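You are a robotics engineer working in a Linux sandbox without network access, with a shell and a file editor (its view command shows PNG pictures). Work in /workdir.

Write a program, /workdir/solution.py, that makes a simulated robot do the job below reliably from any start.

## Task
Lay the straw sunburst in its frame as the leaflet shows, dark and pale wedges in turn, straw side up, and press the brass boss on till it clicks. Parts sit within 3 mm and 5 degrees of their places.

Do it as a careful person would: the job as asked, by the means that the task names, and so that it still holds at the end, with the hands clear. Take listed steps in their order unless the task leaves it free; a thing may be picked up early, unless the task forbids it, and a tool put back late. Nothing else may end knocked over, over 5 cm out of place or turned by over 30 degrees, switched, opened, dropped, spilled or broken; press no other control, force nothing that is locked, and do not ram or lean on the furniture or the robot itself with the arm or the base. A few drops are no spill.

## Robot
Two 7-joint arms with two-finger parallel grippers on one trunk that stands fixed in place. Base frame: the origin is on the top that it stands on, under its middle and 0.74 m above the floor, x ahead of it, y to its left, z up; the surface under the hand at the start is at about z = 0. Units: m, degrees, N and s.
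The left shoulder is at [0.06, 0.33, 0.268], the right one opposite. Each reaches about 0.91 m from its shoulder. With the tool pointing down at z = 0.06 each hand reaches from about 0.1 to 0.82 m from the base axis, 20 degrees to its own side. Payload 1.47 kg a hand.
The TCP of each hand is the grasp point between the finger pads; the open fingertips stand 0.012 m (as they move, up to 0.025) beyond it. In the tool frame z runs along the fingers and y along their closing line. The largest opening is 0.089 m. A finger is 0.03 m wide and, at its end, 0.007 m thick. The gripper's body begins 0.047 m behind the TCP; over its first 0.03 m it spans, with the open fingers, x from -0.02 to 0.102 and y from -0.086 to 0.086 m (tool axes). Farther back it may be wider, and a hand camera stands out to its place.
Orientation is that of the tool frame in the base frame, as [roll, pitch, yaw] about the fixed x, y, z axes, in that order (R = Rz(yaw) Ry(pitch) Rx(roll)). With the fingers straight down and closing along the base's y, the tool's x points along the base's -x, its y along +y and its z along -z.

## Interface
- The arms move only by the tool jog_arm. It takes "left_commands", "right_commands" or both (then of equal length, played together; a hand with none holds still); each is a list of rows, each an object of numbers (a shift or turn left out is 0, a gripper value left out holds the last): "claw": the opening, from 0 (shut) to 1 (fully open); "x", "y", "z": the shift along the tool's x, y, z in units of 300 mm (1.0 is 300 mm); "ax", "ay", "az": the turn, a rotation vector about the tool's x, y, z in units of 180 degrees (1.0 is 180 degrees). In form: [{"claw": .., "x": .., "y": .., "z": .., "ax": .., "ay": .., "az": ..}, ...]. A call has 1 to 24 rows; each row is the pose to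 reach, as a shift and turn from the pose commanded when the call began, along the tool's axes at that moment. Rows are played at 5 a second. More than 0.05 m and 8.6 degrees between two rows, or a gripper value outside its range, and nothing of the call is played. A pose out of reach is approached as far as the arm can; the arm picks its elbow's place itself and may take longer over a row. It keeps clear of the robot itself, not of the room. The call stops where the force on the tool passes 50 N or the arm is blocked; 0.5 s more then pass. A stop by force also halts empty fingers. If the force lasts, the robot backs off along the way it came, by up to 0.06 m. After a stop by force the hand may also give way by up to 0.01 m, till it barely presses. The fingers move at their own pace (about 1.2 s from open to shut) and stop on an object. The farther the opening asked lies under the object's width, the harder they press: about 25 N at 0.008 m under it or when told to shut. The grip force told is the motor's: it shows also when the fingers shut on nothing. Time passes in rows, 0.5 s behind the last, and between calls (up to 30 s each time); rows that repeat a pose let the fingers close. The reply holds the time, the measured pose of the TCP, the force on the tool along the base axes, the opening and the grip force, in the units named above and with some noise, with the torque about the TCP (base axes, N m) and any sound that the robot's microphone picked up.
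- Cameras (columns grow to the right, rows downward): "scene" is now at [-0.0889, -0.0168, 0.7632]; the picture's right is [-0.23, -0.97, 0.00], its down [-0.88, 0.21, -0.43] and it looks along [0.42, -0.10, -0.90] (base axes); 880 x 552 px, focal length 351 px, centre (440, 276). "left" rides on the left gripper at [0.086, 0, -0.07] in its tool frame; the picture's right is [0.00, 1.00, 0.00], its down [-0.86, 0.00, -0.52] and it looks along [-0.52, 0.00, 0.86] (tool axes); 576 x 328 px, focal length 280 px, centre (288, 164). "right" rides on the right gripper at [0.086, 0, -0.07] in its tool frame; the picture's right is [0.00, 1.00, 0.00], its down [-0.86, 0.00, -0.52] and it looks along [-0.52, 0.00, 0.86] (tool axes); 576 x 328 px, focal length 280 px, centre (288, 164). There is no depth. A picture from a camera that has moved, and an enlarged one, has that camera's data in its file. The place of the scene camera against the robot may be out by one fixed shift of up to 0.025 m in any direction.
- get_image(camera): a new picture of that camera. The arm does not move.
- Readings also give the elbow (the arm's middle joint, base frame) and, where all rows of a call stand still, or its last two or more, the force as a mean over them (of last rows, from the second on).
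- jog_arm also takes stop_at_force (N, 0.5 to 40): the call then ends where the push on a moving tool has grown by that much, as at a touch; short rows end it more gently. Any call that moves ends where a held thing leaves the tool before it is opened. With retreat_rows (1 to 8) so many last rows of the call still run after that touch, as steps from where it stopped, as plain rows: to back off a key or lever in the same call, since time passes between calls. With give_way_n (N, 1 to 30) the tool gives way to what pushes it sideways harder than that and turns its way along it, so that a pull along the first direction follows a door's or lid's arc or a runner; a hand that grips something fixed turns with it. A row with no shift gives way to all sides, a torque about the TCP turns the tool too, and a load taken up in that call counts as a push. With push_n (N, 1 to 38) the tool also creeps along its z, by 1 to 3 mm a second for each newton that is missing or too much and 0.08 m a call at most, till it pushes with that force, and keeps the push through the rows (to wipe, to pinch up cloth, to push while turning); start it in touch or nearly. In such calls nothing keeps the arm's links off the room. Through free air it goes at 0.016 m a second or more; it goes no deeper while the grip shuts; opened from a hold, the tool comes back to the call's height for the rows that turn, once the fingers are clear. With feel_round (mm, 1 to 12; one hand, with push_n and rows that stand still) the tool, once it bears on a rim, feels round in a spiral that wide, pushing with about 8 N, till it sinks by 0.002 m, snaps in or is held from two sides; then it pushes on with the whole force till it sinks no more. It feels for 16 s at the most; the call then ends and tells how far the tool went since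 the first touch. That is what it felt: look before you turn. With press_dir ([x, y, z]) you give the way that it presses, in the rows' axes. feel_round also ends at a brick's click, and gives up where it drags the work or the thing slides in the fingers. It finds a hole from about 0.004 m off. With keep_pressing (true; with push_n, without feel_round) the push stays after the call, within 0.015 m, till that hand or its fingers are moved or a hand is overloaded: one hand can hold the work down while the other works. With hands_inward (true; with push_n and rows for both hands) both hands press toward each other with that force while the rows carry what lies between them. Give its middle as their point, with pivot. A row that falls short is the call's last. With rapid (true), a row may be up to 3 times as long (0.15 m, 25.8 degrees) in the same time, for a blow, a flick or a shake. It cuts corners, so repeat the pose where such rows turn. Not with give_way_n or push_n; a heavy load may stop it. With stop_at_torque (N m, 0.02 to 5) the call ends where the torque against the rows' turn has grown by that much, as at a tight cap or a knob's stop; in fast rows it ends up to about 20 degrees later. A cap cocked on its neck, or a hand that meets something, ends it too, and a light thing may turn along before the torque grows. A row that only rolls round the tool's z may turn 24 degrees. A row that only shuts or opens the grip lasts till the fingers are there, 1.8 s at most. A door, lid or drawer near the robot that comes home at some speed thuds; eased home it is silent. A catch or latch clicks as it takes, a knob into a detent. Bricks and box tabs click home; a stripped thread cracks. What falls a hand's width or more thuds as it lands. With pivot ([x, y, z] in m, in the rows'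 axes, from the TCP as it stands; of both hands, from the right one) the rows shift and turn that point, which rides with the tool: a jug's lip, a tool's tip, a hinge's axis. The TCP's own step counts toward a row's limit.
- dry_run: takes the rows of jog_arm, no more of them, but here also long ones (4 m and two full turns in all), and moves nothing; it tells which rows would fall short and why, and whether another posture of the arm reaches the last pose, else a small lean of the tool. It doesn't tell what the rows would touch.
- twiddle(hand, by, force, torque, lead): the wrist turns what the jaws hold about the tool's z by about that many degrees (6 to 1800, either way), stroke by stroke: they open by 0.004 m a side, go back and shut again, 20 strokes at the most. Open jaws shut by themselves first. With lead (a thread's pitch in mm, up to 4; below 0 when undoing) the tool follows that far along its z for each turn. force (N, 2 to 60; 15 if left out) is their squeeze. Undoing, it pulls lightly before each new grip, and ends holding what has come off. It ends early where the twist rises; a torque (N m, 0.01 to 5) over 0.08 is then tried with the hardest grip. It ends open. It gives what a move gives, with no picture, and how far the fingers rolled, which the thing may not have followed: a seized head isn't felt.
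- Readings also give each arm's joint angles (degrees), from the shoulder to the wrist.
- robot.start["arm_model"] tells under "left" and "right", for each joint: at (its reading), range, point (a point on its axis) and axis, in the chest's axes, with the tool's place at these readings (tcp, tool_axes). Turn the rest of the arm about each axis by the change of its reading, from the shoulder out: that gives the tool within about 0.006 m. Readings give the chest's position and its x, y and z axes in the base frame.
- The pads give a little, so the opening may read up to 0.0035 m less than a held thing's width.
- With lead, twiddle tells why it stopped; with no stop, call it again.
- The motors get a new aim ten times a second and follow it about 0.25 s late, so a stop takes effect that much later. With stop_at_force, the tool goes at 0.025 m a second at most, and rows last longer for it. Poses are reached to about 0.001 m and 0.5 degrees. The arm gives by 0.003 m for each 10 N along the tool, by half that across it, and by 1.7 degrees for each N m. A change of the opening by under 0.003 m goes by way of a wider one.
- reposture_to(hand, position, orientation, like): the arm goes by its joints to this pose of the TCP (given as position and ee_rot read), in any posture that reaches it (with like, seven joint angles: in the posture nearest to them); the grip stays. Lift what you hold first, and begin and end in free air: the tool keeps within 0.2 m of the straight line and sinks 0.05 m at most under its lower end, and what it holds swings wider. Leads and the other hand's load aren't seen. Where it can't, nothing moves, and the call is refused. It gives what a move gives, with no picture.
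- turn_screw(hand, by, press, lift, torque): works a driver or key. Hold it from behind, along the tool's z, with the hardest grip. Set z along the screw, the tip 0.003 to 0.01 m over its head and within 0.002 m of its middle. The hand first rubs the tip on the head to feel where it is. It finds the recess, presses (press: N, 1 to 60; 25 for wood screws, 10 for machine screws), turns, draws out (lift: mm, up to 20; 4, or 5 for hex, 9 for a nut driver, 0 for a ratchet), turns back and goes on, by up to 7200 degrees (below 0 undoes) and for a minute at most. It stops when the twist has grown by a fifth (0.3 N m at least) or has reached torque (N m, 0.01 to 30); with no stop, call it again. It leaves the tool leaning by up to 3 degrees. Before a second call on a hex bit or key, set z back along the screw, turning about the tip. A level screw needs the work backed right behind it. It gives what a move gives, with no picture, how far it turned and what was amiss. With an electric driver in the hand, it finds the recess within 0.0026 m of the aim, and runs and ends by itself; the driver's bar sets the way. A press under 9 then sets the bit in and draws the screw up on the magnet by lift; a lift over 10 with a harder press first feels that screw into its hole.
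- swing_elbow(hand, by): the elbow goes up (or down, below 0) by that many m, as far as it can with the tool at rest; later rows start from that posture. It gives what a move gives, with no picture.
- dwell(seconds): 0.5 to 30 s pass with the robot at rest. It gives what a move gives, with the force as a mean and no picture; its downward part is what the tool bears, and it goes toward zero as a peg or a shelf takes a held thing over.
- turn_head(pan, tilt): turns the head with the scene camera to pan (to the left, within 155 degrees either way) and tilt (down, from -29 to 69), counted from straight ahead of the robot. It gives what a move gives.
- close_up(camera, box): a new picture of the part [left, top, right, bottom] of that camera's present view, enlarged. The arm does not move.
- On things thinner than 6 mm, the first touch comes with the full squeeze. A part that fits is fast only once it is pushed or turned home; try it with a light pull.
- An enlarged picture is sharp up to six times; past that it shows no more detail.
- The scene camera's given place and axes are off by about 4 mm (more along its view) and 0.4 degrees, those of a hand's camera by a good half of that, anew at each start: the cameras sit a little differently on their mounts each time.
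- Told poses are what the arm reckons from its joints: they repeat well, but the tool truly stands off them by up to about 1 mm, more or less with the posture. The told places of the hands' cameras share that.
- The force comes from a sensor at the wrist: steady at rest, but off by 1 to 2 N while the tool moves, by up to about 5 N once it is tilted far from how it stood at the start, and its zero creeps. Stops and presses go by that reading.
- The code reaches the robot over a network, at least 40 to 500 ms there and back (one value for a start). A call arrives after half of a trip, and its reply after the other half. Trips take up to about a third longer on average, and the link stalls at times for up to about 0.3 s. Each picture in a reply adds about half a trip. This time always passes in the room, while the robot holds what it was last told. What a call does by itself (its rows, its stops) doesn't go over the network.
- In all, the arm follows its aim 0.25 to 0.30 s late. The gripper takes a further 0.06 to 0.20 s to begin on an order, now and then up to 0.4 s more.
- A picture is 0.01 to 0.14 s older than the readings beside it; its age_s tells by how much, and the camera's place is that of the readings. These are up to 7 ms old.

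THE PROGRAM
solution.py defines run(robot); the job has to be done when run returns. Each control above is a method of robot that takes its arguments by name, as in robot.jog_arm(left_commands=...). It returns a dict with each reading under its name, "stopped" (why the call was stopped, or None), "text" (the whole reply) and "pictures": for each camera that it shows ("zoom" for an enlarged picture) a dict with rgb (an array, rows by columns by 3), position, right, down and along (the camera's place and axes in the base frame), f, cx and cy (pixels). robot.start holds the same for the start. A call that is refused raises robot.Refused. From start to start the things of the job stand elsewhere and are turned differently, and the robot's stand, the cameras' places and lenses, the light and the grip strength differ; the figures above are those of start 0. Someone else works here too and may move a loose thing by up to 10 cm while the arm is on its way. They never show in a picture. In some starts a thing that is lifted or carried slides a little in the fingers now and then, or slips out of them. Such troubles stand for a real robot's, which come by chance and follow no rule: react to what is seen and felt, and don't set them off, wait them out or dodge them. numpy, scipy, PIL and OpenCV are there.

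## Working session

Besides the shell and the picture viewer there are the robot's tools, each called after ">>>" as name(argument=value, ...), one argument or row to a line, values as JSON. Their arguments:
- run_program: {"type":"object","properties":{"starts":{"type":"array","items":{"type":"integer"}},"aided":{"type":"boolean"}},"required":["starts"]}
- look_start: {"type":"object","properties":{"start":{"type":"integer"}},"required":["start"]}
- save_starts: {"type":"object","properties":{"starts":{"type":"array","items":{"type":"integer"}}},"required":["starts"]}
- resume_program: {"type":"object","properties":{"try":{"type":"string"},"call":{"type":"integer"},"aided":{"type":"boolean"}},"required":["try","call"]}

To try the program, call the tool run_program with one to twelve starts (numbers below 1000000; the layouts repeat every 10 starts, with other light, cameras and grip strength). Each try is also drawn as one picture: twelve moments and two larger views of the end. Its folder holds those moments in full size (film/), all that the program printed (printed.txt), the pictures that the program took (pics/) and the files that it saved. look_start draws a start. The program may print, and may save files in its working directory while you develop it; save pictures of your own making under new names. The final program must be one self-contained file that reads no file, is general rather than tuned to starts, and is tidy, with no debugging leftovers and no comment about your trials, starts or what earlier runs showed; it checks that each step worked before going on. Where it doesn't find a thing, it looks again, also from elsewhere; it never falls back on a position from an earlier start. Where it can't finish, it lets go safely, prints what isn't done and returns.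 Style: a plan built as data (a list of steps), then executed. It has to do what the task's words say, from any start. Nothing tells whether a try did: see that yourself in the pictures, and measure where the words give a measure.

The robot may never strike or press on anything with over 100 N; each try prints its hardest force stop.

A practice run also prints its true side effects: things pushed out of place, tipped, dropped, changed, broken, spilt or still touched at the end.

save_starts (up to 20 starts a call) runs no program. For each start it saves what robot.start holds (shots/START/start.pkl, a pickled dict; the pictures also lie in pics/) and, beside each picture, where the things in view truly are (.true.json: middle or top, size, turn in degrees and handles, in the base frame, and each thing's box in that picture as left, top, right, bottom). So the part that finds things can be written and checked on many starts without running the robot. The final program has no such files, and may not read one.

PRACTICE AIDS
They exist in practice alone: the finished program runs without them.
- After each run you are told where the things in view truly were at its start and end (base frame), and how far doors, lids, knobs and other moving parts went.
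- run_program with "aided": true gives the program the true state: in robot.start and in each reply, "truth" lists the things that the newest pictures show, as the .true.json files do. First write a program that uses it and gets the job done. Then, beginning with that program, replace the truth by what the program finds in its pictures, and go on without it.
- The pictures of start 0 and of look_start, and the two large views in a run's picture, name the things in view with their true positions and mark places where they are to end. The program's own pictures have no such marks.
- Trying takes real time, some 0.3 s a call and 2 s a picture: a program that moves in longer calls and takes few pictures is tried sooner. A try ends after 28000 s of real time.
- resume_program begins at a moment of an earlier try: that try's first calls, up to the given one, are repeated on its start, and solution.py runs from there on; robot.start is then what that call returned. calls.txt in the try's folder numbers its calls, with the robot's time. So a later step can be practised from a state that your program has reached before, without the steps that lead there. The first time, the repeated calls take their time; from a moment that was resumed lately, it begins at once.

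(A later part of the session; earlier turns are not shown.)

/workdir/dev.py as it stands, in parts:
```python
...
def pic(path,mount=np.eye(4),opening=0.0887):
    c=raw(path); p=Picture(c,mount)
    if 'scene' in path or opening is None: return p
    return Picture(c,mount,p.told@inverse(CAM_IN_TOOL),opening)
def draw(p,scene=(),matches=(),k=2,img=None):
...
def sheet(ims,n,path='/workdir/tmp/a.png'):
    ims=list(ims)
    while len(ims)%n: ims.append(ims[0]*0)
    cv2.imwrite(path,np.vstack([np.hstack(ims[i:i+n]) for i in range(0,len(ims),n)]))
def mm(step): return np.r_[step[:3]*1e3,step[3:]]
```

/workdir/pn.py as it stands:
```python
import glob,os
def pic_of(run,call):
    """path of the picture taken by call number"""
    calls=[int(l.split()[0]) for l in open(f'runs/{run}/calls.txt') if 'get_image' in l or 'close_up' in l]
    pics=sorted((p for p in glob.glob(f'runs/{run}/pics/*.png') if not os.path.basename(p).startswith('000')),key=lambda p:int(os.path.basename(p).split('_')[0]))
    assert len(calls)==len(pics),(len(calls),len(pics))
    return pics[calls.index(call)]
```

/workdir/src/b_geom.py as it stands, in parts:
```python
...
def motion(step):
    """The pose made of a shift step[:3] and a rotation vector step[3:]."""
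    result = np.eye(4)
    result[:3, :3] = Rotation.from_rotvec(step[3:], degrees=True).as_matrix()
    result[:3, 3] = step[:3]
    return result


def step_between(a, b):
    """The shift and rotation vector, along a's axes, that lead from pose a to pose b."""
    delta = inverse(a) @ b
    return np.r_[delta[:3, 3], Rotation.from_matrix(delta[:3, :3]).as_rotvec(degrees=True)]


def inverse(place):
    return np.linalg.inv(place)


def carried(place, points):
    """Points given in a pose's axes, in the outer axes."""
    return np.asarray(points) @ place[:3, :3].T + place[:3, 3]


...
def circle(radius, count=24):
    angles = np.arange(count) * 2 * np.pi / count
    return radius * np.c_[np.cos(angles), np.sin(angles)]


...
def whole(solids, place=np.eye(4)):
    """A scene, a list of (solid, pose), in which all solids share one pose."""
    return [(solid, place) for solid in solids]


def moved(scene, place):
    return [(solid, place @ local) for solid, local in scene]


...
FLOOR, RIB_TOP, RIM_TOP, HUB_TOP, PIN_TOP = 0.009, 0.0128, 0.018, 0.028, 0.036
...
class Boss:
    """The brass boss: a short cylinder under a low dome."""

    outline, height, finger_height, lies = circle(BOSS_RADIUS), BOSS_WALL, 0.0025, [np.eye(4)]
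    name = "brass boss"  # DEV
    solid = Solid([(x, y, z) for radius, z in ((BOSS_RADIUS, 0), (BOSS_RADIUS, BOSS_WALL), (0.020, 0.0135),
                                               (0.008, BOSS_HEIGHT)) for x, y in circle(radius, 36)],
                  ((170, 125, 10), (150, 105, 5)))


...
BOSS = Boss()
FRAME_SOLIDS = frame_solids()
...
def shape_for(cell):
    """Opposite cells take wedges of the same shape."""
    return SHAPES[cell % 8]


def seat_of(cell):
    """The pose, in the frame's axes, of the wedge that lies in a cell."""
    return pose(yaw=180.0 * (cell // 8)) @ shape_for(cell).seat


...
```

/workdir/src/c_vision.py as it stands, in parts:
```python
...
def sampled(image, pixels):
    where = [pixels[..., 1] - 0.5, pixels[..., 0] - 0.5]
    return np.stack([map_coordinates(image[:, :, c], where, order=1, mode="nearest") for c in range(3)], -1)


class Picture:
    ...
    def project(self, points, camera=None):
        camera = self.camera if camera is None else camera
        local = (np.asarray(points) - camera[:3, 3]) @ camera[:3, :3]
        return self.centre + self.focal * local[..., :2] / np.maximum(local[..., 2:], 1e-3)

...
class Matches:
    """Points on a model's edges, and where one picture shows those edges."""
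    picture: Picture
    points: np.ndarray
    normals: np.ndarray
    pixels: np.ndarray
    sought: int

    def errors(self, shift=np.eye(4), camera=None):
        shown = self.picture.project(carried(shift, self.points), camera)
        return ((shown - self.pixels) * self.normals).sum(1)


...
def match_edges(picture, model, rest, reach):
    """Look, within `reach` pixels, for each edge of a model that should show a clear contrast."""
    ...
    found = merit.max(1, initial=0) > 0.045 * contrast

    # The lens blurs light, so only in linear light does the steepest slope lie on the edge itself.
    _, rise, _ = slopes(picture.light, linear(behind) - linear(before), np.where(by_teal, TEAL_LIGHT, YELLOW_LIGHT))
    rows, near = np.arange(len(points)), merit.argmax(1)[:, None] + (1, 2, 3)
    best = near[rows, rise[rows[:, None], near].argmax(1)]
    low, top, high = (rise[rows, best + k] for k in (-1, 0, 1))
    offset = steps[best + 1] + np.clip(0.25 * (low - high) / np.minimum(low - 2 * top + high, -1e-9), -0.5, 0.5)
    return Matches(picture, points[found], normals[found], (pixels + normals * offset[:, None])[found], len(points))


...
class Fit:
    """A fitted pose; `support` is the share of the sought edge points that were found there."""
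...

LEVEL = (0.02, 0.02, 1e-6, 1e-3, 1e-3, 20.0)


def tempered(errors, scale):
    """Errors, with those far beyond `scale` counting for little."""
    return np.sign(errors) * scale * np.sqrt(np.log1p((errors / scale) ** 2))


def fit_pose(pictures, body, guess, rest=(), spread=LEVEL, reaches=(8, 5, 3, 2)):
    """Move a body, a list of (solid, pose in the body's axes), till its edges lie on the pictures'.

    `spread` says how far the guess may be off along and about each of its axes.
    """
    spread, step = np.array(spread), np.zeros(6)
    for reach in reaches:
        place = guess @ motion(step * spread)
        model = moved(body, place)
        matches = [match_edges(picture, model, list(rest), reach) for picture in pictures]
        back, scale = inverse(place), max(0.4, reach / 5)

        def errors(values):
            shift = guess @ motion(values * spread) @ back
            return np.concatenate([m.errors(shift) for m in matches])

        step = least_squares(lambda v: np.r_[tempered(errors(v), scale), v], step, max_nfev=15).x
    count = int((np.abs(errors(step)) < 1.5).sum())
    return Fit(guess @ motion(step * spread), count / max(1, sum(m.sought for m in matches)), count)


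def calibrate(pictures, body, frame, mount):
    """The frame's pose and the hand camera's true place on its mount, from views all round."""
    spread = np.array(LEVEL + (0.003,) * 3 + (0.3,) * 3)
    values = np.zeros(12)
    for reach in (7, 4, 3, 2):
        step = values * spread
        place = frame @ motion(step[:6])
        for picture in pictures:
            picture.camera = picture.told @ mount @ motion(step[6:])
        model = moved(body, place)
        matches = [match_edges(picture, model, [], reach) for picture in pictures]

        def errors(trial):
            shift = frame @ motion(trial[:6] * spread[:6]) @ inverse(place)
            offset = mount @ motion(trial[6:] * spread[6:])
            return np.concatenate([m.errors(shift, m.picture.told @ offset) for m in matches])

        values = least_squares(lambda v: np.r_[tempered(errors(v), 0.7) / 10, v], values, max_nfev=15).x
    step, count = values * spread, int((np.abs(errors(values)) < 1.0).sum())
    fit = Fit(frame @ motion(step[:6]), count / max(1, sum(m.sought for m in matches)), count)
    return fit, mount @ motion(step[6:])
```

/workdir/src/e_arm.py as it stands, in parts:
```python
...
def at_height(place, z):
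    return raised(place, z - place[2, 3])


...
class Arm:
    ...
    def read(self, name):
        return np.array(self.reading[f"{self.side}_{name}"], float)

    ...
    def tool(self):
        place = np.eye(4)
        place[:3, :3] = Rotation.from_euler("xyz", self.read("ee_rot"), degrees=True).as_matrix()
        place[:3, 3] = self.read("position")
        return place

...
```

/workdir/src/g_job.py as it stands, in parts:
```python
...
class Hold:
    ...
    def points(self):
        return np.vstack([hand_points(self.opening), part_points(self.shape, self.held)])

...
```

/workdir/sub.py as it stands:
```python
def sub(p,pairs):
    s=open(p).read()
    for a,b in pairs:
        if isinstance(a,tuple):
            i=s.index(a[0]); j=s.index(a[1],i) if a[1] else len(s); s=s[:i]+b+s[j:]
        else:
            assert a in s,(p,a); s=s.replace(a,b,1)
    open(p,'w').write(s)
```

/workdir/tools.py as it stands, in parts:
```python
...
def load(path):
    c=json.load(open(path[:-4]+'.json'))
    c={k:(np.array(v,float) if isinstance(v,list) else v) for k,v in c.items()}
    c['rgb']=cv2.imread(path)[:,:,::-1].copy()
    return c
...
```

View /workdir/tmp/a.png

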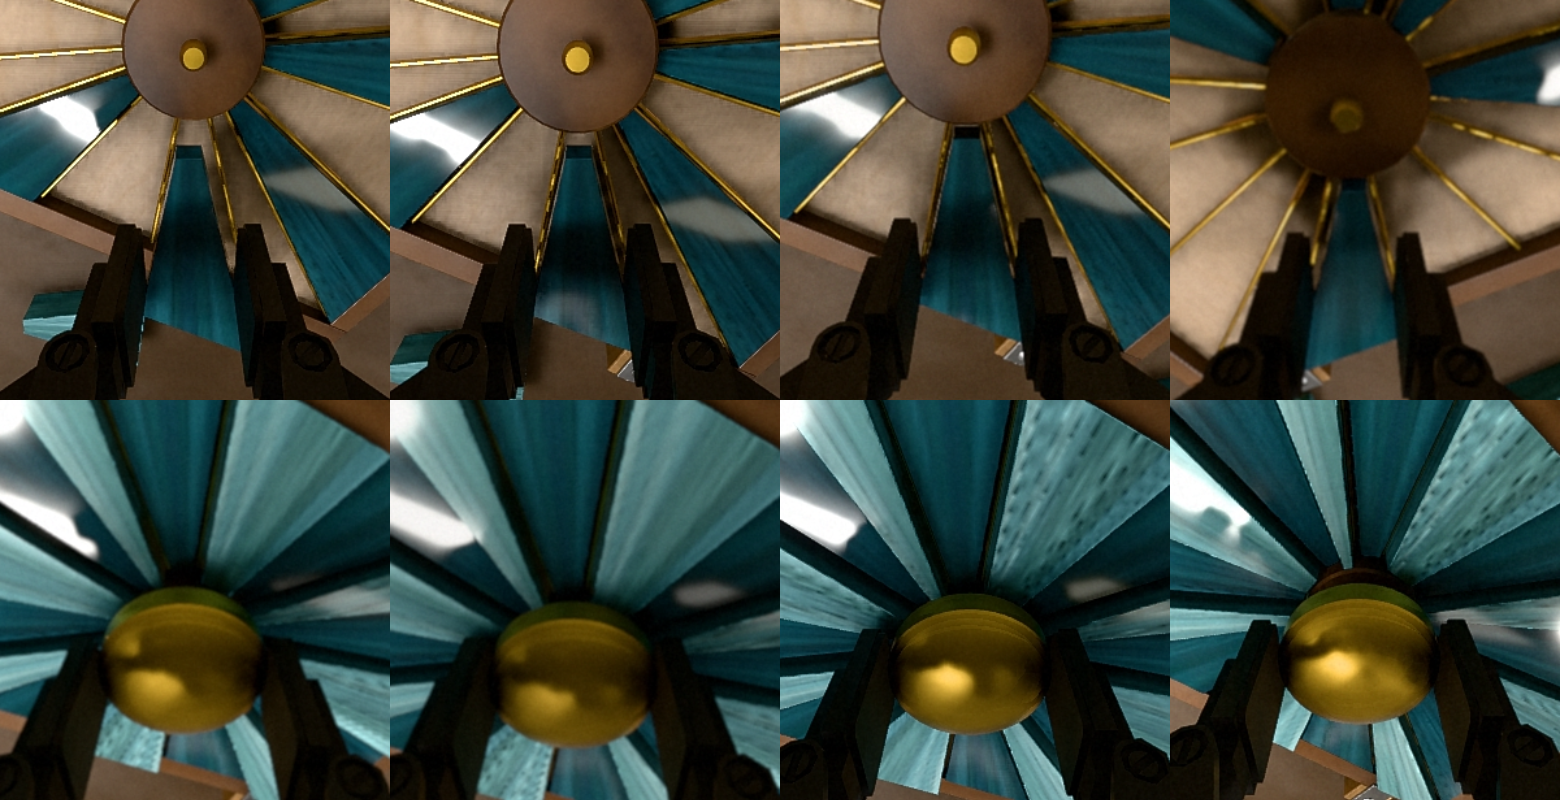

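```bash
cd /workdir && cat > holds.py <<'E'
import re,pickle,glob,numpy as np
from pn import pic_of
def holds(run,G):
    SH={s.name:s for s in G['SHAPES']+[G['BOSS']]}; out=[]; laid=[]; H=None
    st=pickle.load(open(f'runs/{run}/state_04.pkl','rb'))
    vec=lambda s:np.array(s.split(),float)
    for l in open(f'runs/{run}/log.txt'):
        m=re.match(r'\[\d+s #(\d+) w\d+\] (.*)',l)
        if not m: continue
        call,t=int(m[1]),m[2]
        if m:=re.match(r'===== (\S+)',t): cell=m[1]
        if m:=re.match(r'part (.*?) \[',t): sh=SH[m[1]]
        if m:=re.match(r'chosen (\S+) \S+ \((\S+), (\S+)\) grip \[(.*?)\]',t): ch=m
        if m:=re.match(r'gripped (\S+) (\S+) \[(.*?)\]',t):
            if ch[1]!='lay': H=None; continue
            gs=[g for g in G['grips_for'](sh,0,'lay') if g.attitude[0]==int(ch[2])]
            g=min(gs,key=lambda g:np.linalg.norm(G['step_between'](G['DOWN'],g.tool)[:3]*1e3-vec(ch[4])))
            s=vec(m[3]); s[:3]/=1e3; held=np.linalg.inv(G['motion'](s))@g.held; held=G['pose'](y=(g.held-held)[1,3])@held
            H=dict(run=run,cell=cell,shape=sh,held=held,opening=float(m[2])/1e3,heading=int(ch[2]),pics=[],laid=list(laid),arms=st['arms'],downs=[],seated=None,call=call); out.append(H)
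        if (m:=re.match(r'held .* op (\S+)',t)) and H: H['pics'].append((pic_of(run,call),float(m[1])/1e3,call))
        if (m:=re.match(r'down (\S+)',t)) and H: H['downs'].append(float(m[1]))
        if (m:=re.match(r'seated (\d+) (\S+) \d+ \[(.*?)\]',t)) and H: H['seated']=(pic_of(run,call),vec(m[3])); laid.append(int(m[1]))
    return out
E
python - <<'E'
from sub import sub
sub('src/b_geom.py',[("((170, 125, 10), (150, 105, 5)))","((170, 125, 10), (65, 65, 18)))"),
('"""The brass boss: a short cylinder under a low dome."""','"""The brass boss: a low dome on a short cylinder, whose wall mirrors what lies round it."""')])
sub('src/c_vision.py',[("""    pixels: np.ndarray
    sought: int
""","""    pixels: np.ndarray
    glows: np.ndarray
    sought: int
"""),
('''"""Points on a model's edges, and where one picture shows those edges."""''','''"""Points on a model's edges, and where one picture shows those edges.

    `glows` tell, from -1 to 1, how much brighter the side is that the normal points to.
    """'''),
("""    return Matches(picture, points[found], normals[found], (pixels + normals * offset[:, None])[found], len(points))
""","""    pixels = pixels + normals * offset[:, None]
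    before, behind = (sampled(picture.smooth, pixels + normals * side).sum(1) + 30 for side in (-2, 2))
    glows = (behind - before) / (behind + before)
    return Matches(picture, points[found], normals[found], pixels[found], glows[found], len(points))
"""),
(("    spread, step = np.array(spread), np.zeros(6)","def calibrate"),'''    spread, step = np.array(spread), np.zeros(7)
    for reach in reaches:
        place = guess @ motion(step[:6] * spread)
        model = moved(body, place)
        matches = [match_edges(picture, model, list(rest), reach) for picture in pictures]
        back, scale = inverse(place), max(0.4, reach / 5)

        def errors(values):
            shift = guess @ motion(values[:6] * spread) @ back
            return np.concatenate([m.errors(shift) + BLOOM * values[6] * m.glows for m in matches])

        step = least_squares(lambda v: np.r_[tempered(errors(v), scale), v], step, max_nfev=15).x
    count = int((np.abs(errors(step)) < 1.5).sum())
    global LASTBLOOM; LASTBLOOM = step[6] * BLOOM  # DEV
    return Fit(guess @ motion(step[:6] * spread), count / max(1, sum(m.sought for m in matches)), count)


'''),
("LEVEL = (0.02, 0.02, 1e-6, 1e-3, 1e-3, 20.0)\n","LEVEL = (0.02, 0.02, 1e-6, 1e-3, 1e-3, 20.0)\nBLOOM = 0.6     # pixels; about so far may bright areas seem to reach into dark ones\n"),
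])
E
cat > t14.py <<'E'
exec(open('dev.py').read())
from holds import holds
import sys
BLOOM=float(sys.argv[1]); SPREAD=eval(sys.argv[2]); verbose=len(sys.argv)>3
R=[]
for run in [f'017_start{s}' for s in (1,2,3,4,5)]:
    for H in holds(run,globals())[:22]:
        if not H['pics'] or (run.endswith('4') and H['call']>220): continue
        side=int('left' in H['pics'][0][0]); mount,F,_=H['arms'][side]; sh=H['shape']
        panel=moved(whole(FRAME_SOLIDS)+[(shape_for(c).solid,seat_of(c)) for c in H['laid']],F); rows=[]
        for path,op,call in H['pics'][:4]:
            p=pic(path,mount,op); guess=p.tool@H['held']
            f=fit_pose([p],whole([sh.solid]),guess,panel,SPREAD if sh is not BOSS else SPREAD[:5]+(1e-3,))
            st=mm(step_between(guess,f.place))
            if sh is BOSS: st[:3]=(inverse(p.tool)@f.place-H['held'])[:3,3]*1e3
            rows.append(np.r_[st,f.support,f.count,LASTBLOOM,(op-H['opening'])*1e3])
        rows=np.array(rows); tr=np.nan
        if H['seated']:
            q=pic(H['seated'][0],mount); c=int(H['cell']); fs=fit_pose([q],whole([sh.solid]),F@seat_of(c),panel,(0.003, 0.003, 1e-6, 1e-3, 1e-3, 3.0), (5, 3, 2))
            tr=mm(step_between(at_height(q.tool@H['held'],FLOOR),fs.place))[0]
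        R.append((H['heading'],rows,tr,sh is BOSS))
        if verbose: print(run[-1],H['cell'],H['call'],'LR'[1-side],H['heading'],'x',rows[:,0],'tr',round(tr,2),'y',rows[:,1].round(1),'sup',rows[:,6],int(rows[0,7]),'bl',rows[:,8].round(1),'dop',rows[-1,9].round(1),H['downs'])
for hd in (0,180):
    S=[r for r in R if r[0]==hd and not r[3] and len(r[1])>1]
    d=np.array([r[1][1,0]-r[1][0,0] for r in S]); dy=np.array([r[1][1,1]-r[1][0,1] for r in S]); dw=np.array([r[1][1,5]-r[1][0,5] for r in S]);e=np.array([r[1][-1,0]-r[2] for r in S]); e=e[np.isfinite(e)]
    f=lambda v:(np.median(v).round(2).item(),np.percentile(np.abs(v-np.median(v)),80).round(2).item())
    print(hd,len(S),'second-first x',f(d),'y',f(dy),'yaw',f(dw),'vs seated',f(e))
E
export OMP_NUM_THREADS=1
(python t14.py 0.001 "(.003,.001,.001,.2,.8,3.)" > tmp/o1 &  python t14.py 0.6 "(.003,.001,.0001,.1,.1,3.)" v > tmp/o2; wait; python t14.py 0.001 "(.003,.001,.0001,.1,.1,3.)" > tmp/o3 & python t14.py 0.6 "(.003,.001,.0005,.2,.4,3.)" > tmp/o4; wait); cat tmp/o2 | cut -c1-170; for i in 1 3 4; do echo $i; cat tmp/o$i; done
```

```text
1 1 44 R 0 x [-0.75 -0.56] tr 0.45 y [0.1 0.1] sup [0.86 0.79] 123 bl [-0.4 -0. ] dop 0.0 [0.07]
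1 15 68 R 0 x [-1.16 -1.09] tr -0.01 y [-0.2 -0. ] sup [0.92 0.92] 134 bl [-0.6  0.1] dop 0.0 [-0.09]
1 13 107 R 0 x [0.25 0.23] tr -0.0 y [ 0.1 -0. ] sup [0.77 0.81] 138 bl [0.1 0.1] dop 0.0 [0.12]
1 11 152 R 0 x [-0.62 -0.36] tr -0.83 y [0.2 0.1] sup [0.8  0.87] 150 bl [0.  0.4] dop 0.0 [0.17]
1 7 180 L 0 x [-0.31 -0.32] tr 0.38 y [0.1 0.3] sup [0.97 0.96] 146 bl [-0.5  0. ] dop 0.0 [0.59]
1 9 206 L 0 x [-0.22 -0.15] tr 0.66 y [0.3 0.3] sup [0.99 0.93] 139 bl [-0.4  0.1] dop 0.0 [0.5]
1 3 233 R 0 x [-0.7  -0.48] tr -0.72 y [0.3 0.3] sup [0.94 0.89] 175 bl [-0.3 -0.1] dop 0.0 [-0.01]
1 5 256 R 0 x [-1.33 -1.05 -1.13 -0.94] tr -0.75 y [0.1 0.3 0.3 0.4] sup [0.97 0.8  0.96 0.84] 180 bl [-0.3 -0.  -0.3  0.3] dop 0.0 [2.53, 5.23, 0.7]
1 2 326 R 0 x [ 0.1  -0.02] tr -0.03 y [0. 0.] sup [0.97 0.95] 150 bl [0.1 0. ] dop 0.0 [1.01]
1 0 352 R 0 x [0.4  0.42] tr 0.66 y [0.1 0.1] sup [0.87 0.76] 102 bl [ 0.1 -0. ] dop 0.0 [0.14]
1 14 395 R 0 x [-0.4  -0.4  -0.52 -0.36] tr nan y [0.2 0.2 0.3 0.2] sup [0.88 0.96 0.87 0.99] 139 bl [-0.1 -0.1 -0.4 -0.2] dop 0.0 [2.51, 2.08, 7.34]
1 14 447 R 0 x [-0.18 -0.24] tr -1.06 y [0.  0.1] sup [0.88 0.99] 136 bl [-0. -0.] dop 0.0 [-0.18]
1 12 474 R 0 x [-0.11 -0.17] tr -0.47 y [0.2 0.1] sup [0.93 0.94] 158 bl [0.4 0.4] dop 0.0 [-0.28]
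1 4 500 R 0 x [0.46 0.35] tr 1.0 y [0.2 0.2] sup [0.95 0.92] 157 bl [0.3 0.3] dop 0.0 [0.26]
1 6 531 R 0 x [-0.08 -0.12] tr 0.62 y [0.2 0.2] sup [0.97 0.98] 148 bl [-0. -0.] dop 0.0 [1.23]
1 8 575 R 0 x [0.13 0.14] tr -0.67 y [-0.  0.] sup [1.   0.99] 121 bl [0.1 0.2] dop 0.0 [0.16]
1 10 606 L 0 x [-0.46 -0.5  -0.46 -0.51] tr 0.21 y [0.3 0.3 0.2 0.2] sup [0.92 0.95 0.92 0.95] 142 bl [-0.2 -0.2 -0.3 -0.2] dop 0.0 [2.27, 0.55]
1 boss 665 R 120 x [-1.12 -1.13 -1.33] tr nan y [-0.1 -0.1 -0. ] sup [0.82 0.8  0.84] 79 bl [-0.1 -0.1 -0.4] dop 0.0 []
2 1 90 L 0 x [-0.85 -0.85] tr -1.0 y [0.2 0. ] sup [0.89 0.71] 134 bl [-0.8  0.1] dop 0.0 [-0.7]
2 15 116 L 0 x [-0.57 -0.43] tr -0.51 y [-0.2 -0.2] sup [0.87 0.79] 130 bl [-0.7 -0.2] dop 0.0 [-0.06]
2 13 188 R 0 x [0.82 0.84] tr 0.54 y [-0.1 -0.2] sup [0.74 0.87] 139 bl [-0.  -0.2] dop 0.0 [0.24]
2 11 218 L 180 x [0.65 0.87 0.82] tr 4.01 y [0.2 0.3 0.2] sup [0.43 0.72 0.69] 23 bl [-0.1 -0.1 -0. ] dop -1.2 [-1.56]
2 7 249 R 0 x [-1.06 -0.98] tr -1.28 y [-0.   0.1] sup [0.94 0.93] 136 bl [-0.6 -0. ] dop 0.0 [-0.72]
2 9 275 R 180 x [-0.06  0.12 -0.02 -1.2 ] tr nan y [-0.3  0.1 -0.3  0.2] sup [0.68 0.7  0.65 0.71] 51 bl [ 0.1 -0.4  0.1 -0. ] dop -0.4 [2.08, 7.2]
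2 9 327 R 180 x [2.46 2.26 2.42] tr 3.28 y [ 0.  -0.4 -0.2] sup [0.77 0.61 0.66] 60 bl [0.2 0.5 0.2] dop -0.8 [-1.24]
2 3 357 R 0 x [3.06 3.15] tr 3.48 y [0.2 0.2] sup [0.93 0.82] 176 bl [-0.8 -0.4] dop -1.2 [0.4]
2 5 382 R 0 x [-0.71 -0.4 ] tr 0.04 y [-0.   0.1] sup [0.96 0.81] 174 bl [-0.5  0.3] dop 0.0 [0.3]
2 2 409 L 0 x [-0.46 -0.55] tr -0.37 y [ 0. -0.] sup [0.9  0.96] 138 bl [-0.1 -0.1] dop 0.0 [0.42]
2 0 434 R 0 x [-0.17 -0.16] tr 0.14 y [-0.2 -0. ] sup [0.78 0.72] 91 bl [-0.  -0.2] dop 0.0 [-0.21]
2 14 457 R 0 x [-0.1 -0.1] tr 0.02 y [-0.  -0.1] sup [0.86 0.99] 134 bl [0.1 0. ] dop 0.0 [-0.21]
2 12 483 R 0 x [-0.82 -0.82] tr -1.45 y [0.1 0. ] sup [0.95 0.94] 162 bl [-0.1 -0. ] dop 0.0 [-0.72]
2 4 563 R 0 x [2.65 2.68] tr 2.28 y [-0.1 -0.1] sup [0.7  0.65] 124 bl [0.7 0.7] dop -1.2 [0.31]
2 6 589 R 0 x [-0.28 -0.25] tr 0.01 y [0.1 0.1] sup [0.95 0.98] 144 bl [-0.1  0.1] dop 0.0 [0.65]
2 8 634 R 0 x [-1.03 -1.06] tr -0.16 y [-0. -0.] sup [0.94 1.  ] 110 bl [0.1 0.1] dop 0.0 [0.51]
2 10 660 R 0 x [0.18 0.18] tr 0.05 y [-0.1 -0.1] sup [0.97 0.97] 150 bl [-0.2 -0. ] dop 0.0 [0.28]
2 boss 694 R 150 x [-1.02 -1.04 -1.08] tr nan y [0.  0.  0.1] sup [0.64 0.65 0.59] 62 bl [ 0.1 -0.  -0.1] dop 0.0 []
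3 1 71 L 0 x [-0.35 -0.15] tr -0.86 y [-0.  -0.1] sup [0.83 0.68] 122 bl [-0.5 -0.1] dop 0.0 [-1.9]
3 15 101 R 180 x [1.19 0.82 1.99 1.18] tr nan y [-0.5  0.2 -0.6  0.3] sup [0.73 0.5  0.66 0.57] 55 bl [-0.5 -0.2 -0.1 -0.3] dop 0.0 [7.9]
3 15 145 R 0 x [-0.01  0.03  0.06] tr -0.21 y [0.1 0.2 0.2] sup [0.81 0.72 0.72] 118 bl [-0.3  0.1  0. ] dop 0.0 [0.52]
3 13 173 R 180 x [-0.65 -0.12] tr -0.04 y [-0.6 -0.6] sup [0.92 0.98] 90 bl [ 0.1 -0. ] dop 0.0 [0.28]
3 11 275 L 0 x [1.01 1.02] tr 0.41 y [0. 0.] sup [0.85 0.75] 157 bl [-0.2 -0.3] dop 0.0 [-0.26]
3 7 304 R 0 x [-0.2   0.04] tr 0.44 y [0.3 0.4] sup [0.95 0.81] 140 bl [-0.5  0.3] dop 0.0 [-0.03]
3 9 345 R 180 x [-0.07 -0.07  0.01 -0.  ] tr 1.66 y [-0.4 -0.  -0.5 -0.2] sup [0.67 0.66 0.71 0.6 ] 53 bl [ 0.1  0.1  0.  -0.1] dop 0.0 [5.45, 0.36]
3 3 392 R 180 x [-0.71  0.22 -0.27 -1.01] tr nan y [ 0.1 -0.2 -0.1 -0.3] sup [0.89 0.92 0.96 0.72] 88 bl [ 0.1 -0.5 -0.3 -0. ] dop 0.0 [5.78]
3 3 431 R 0 x [-0.66 -0.46] tr -0.19 y [0.4 0.4] sup [0.95 0.92] 178 bl [-0.6 -0. ] dop 0.0 [0.28]
3 5 478 L 180 x [-0.62 -0.29] tr 1.17 y [ 0.4 -0. ] sup [0.77 0.91] 75 bl [0.4 0. ] dop 0.0 [0.7]
3 2 508 R 0 x [-0.5  -0.59] tr 0.51 y [0.3 0.3] sup [0.97 0.95] 152 bl [ 0.1 -0. ] dop 0.0 [0.59]
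3 0 530 R 0 x [-0.38 -0.45 -0.43 -0.48] tr 0.21 y [0.4 0.4 0.4 0.5] sup [0.84 0.84 0.87 0.89] 92 bl [-0.1  0.   0.1  0.1] dop 0.0 [6.84, -0.86]
3 14 563 R 0 x [-0.2  -0.25] tr -0.32 y [0.2 0.2] sup [0.88 0.99] 136 bl [ 0. -0.] dop 0.0 [0.61]
3 12 587 R 0 x [-0.55 -0.52] tr -0.39 y [0.2 0.3] sup [0.93 0.95] 158 bl [0.4 0.3] dop 0.0 [0.33]
3 4 617 L 0 x [-0.66 -0.68] tr -1.32 y [-0.1 -0.1] sup [0.93 0.9 ] 150 bl [0.2 0.2] dop 0.0 [-0.25]
3 6 666 R 0 x [-0.21 -0.2 ] tr 0.51 y [0.4 0.4] sup [0.99 0.98] 147 bl [-0.  0.] dop 0.0 [0.59]
3 8 689 R 0 x [-0.32 -0.31] tr -0.6 y [0.3 0.3] sup [0.97 0.95] 116 bl [0.  0.1] dop 0.0 [0.71]
3 10 715 R 0 x [-0.85 -0.93] tr -0.46 y [0.2 0.2] sup [0.93 0.94] 146 bl [-0.1 -0.1] dop 0.0 [0.51]
3 boss 752 R 225 x [-0.44 -0.46 -1.14] tr nan y [-0.4 -0.4 -0.3] sup [0.88 0.78 0.67] 87 bl [ 0.  -0.  -0.2] dop 0.0 []
4 1 46 L 0 x [-0.36  0.05 -0.47  0.08] tr nan y [-0.4 -0.4 -0.4 -0. ] sup [0.83 0.76 0.75 0.61] 122 bl [-0.6 -0.3 -0.1  0.1] dop 0.0 [4.99, 4.28, 4.04]
4 1 95 L 0 x [-1.31 -0.82 -1.03 -0.94] tr nan y [-0.4 -0.2  0.1 -0.1] sup [0.88 0.92 0.73 0.62] 127 bl [-1.1 -0.1 -0.7  0.1] dop 0.0 [5.71, 4.52, 4.93]
4 1 155 R 0 x [-1.4  -0.91] tr -0.38 y [0.  0.2] sup [0.9  0.81] 133 bl [-0.5 -0. ] dop 0.0 [-1.36]
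4 15 184 L 0 x [-0.4   0.16 -0.11 -0.06] tr 0.81 y [-0.1 -0.4 -0.5 -0.4] sup [0.88 0.79 0.75 0.65] 127 bl [-0.5 -0.2 -0.6 -0.1] dop 0.0 [5.61, -1.75]
5 1 46 R 0 x [-0.99 -0.93] tr -0.54 y [ 0. -0.] sup [0.93 0.82] 141 bl [-0.3  0.1] dop 0.0 [-0.46]
5 15 75 L 180 x [ 0.77  1.04 -0.72 -0.07] tr 3.47 y [ 0.5 -0.4 -0.5  0.3] sup [0.78 0.68 0.38 0.51] 69 bl [-0.4 -0.2 -0.2 -0.1] dop -0.9 [3.97, 6.5, 0.71]
5 13 129 R 0 x [-0.86 -0.85] tr -1.09 y [-0.  -0.1] sup [0.84 1.  ] 163 bl [-0.3 -0.2] dop 0.0 [-0.08]
5 11 158 L 0 x [-0.33 -0.17] tr 0.17 y [0.3 0.1] sup [0.84 0.81] 173 bl [-0.4 -0.3] dop 0.0 [0.0]
5 7 193 R 180 x [ 0.07 -0.94 -0.76  0.63] tr nan y [-0.5  0.8  0.9 -0.4] sup [0.58 0.69 0.62 0.63] 45 bl [-0.4  0.1 -0.  -0.6] dop 0.0 [9.22, 9.53, 11.04]
5 7 248 R 0 x [1.53 2.03] tr 2.47 y [0. 0.] sup [0.99 0.99] 144 bl [-0.9  0.2] dop -0.9 [1.57]
5 9 332 R 180 x [-0.7  -0.98 -0.75] tr nan y [-0.1 -0.  -0.2] sup [0.58 0.65 0.38] 58 bl [-0.  -0.1  0.1] dop 0.0 [10.46]
5 9 366 R 180 x [-0.09 -0.15 -0.23] tr 1.24 y [-0.3 -0.1 -0.3] sup [0.57 0.63 0.7 ] 47 bl [ 0.  -0.   0.4] dop 0.0 [-1.3]
5 3 395 R 0 x [0.16 0.3 ] tr 0.83 y [0.1 0.1] sup [0.99 0.85] 190 bl [-0.8 -0.4] dop 0.0 [-0.29]
5 5 422 R 0 x [-0.86 -0.7 ] tr -0.11 y [0. 0.] sup [0.94 0.98] 176 bl [-0.4  0. ] dop 0.0 [0.24]
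5 2 448 R 0 x [-0.02 -0.11] tr 0.8 y [-0. -0.] sup [0.93 0.93] 146 bl [-0.  -0.1] dop 0.0 [0.57]
5 0 474 R 180 x [0.82 0.84] tr 0.98 y [-0.  -0.1] sup [0.98 0.97] 94 bl [-0. -0.] dop 0.0 [0.23]
5 14 500 R 0 x [-0.86 -0.79] tr -0.81 y [-0.  0.] sup [0.83 0.96] 128 bl [-0.3 -0.4] dop 0.0 [1.83]
5 12 522 R 0 x [-0.38 -0.33] tr -0.77 y [-0.  -0.1] sup [0.9  0.92] 150 bl [-0.2 -0.3] dop 0.0 [-0.27]
5 4 549 R 0 x [-0.66 -0.68 -0.64 -0.66] tr nan y [ 0.1  0.   0.  -0. ] sup [0.82 0.8  0.74 0.8 ] 113 bl [-0.6 -0.2 -0.2 -0.1] dop 0.0 [6.42, 5.2, 3.56]
5 4 626 R 0 x [0.13 0.09] tr 0.61 y [0.1 0.1] sup [0.93 0.91] 161 bl [-0.1 -0.2] dop 0.0 [0.85]
5 6 650 R 180 x [ 1.12  0.53 -0.57] tr nan y [-0.5 -0.1  0.9] sup [0.62 0.63 0.59] 50 bl [ 0.  -0.1 -0.4] dop 0.0 [9.49]
5 6 681 R 0 x [2.5  2.56] tr 2.66 y [ 0. -0.] sup [0.95 0.92] 148 bl [ 0.1 -0. ] dop -0.9 [0.9]
5 8 708 R 0 x [4.18 4.2  4.19] tr 3.99 y [0.4 0.2 0.4] sup [0.58 0.55 0.58] 72 bl [ 0.2 -0.  -0.2] dop -2.9 [0.04]
5 10 745 L 0 x [-0.76 -0.96] tr -1.12 y [-0. -0.] sup [0.89 0.91] 121 bl [-0. -0.] dop 0.0 [-1.04]
0 62 second-first x (0.02, 0.18) y (-0.0, 0.1) yaw (-0.0, 0.12) vs seated (-0.18, 0.67)
180 14 second-first x (0.02, 0.55) y (0.09, 0.58) yaw (0.04, 0.75) vs seated (-1.46, 1.59)
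1
0 62 second-first x (0.12, 0.47) y (0.01, 0.09) yaw (0.01, 0.14) vs seated (-0.24, 0.66)
180 14 second-first x (-0.17, 1.76) y (0.04, 0.79) yaw (0.0, 0.75) vs seated (-2.51, 1.85)
3
0 62 second-first x (0.02, 0.14) y (0.0, 0.08) yaw (-0.01, 0.13) vs seated (-0.14, 0.68)
180 14 second-first x (0.02, 0.48) y (0.07, 0.7) yaw (-0.09, 0.85) vs seated (-1.43, 1.55)
4
0 62 second-first x (0.05, 0.21) y (0.01, 0.09) yaw (0.0, 0.1) vs seated (-0.27, 0.67)
180 14 second-first x (0.06, 1.34) y (0.05, 0.98) yaw (-0.08, 0.63) vs seated (-1.8, 1.76)
```

```bash
cd /workdir && cat > t15.py <<'E'
exec(open('dev.py').read())
from holds import holds
BLOOM=1e-3
ims=[]
for run,call in (('017_start2',275),('017_start3',101),('017_start5',193),('017_start5',650)):
    H=[h for h in holds(run,globals()) if h['call']==call][0]
    side=int('left' in H['pics'][0][0]); mount,F,_=H['arms'][side]; sh=H['shape']
    panel=moved(whole(FRAME_SOLIDS)+[(shape_for(c).solid,seat_of(c)) for c in H['laid']],F)
    for path,op,call in H['pics'][:2]:
        p=pic(path,mount,op); guess=p.tool@H['held']
        f=fit_pose([p],whole([sh.solid]),guess,panel,(.003,.001,.0001,.1,.1,3.)); print(mm(step_between(guess,f.place)),f.support,f.count)
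        m=match_edges(p,[(sh.solid,f.place)],panel,3)
        p.rgb=np.clip(p.rgb**.7*255**.3*1.1,0,255)
        im=draw(p,[],[m],k=4)
        for q in p.project(carried(guess,sh.solid.corners)): cv2.circle(im,tuple((q*4).astype(int).tolist()),3,(255,0,255),1)
        ims.append(im[440:1240,950:1350])
sheet(ims[0::2]+ims[1::2],4); im=cv2.imread('tmp/a.png'); cv2.imwrite('tmp/a.png',im)
E
python t15.py
```

```text
[-0.05 -0.34 -0.01  0.    0.01  0.54] 0.6933333333333334 52
[-0.01  0.43  0.02 -0.01 -0.02 -0.01] 0.7948717948717948 62
[ 0.96 -0.5  -0.   -0.   -0.    0.13] 0.6756756756756757 50
[ 0.73  0.27  0.01 -0.   -0.    1.13] 0.4861111111111111 35
[-0.78 -0.01  0.01  0.01 -0.    2.64] 0.5517241379310345 48
[-0.74  0.74  0.   -0.   -0.   -0.75] 0.5882352941176471 40
[ 1.12 -0.45  0.   -0.   -0.   -0.35] 0.6172839506172839 50
[-0.89  0.67  0.02 -0.   -0.02  0.33] 0.7125 57
```

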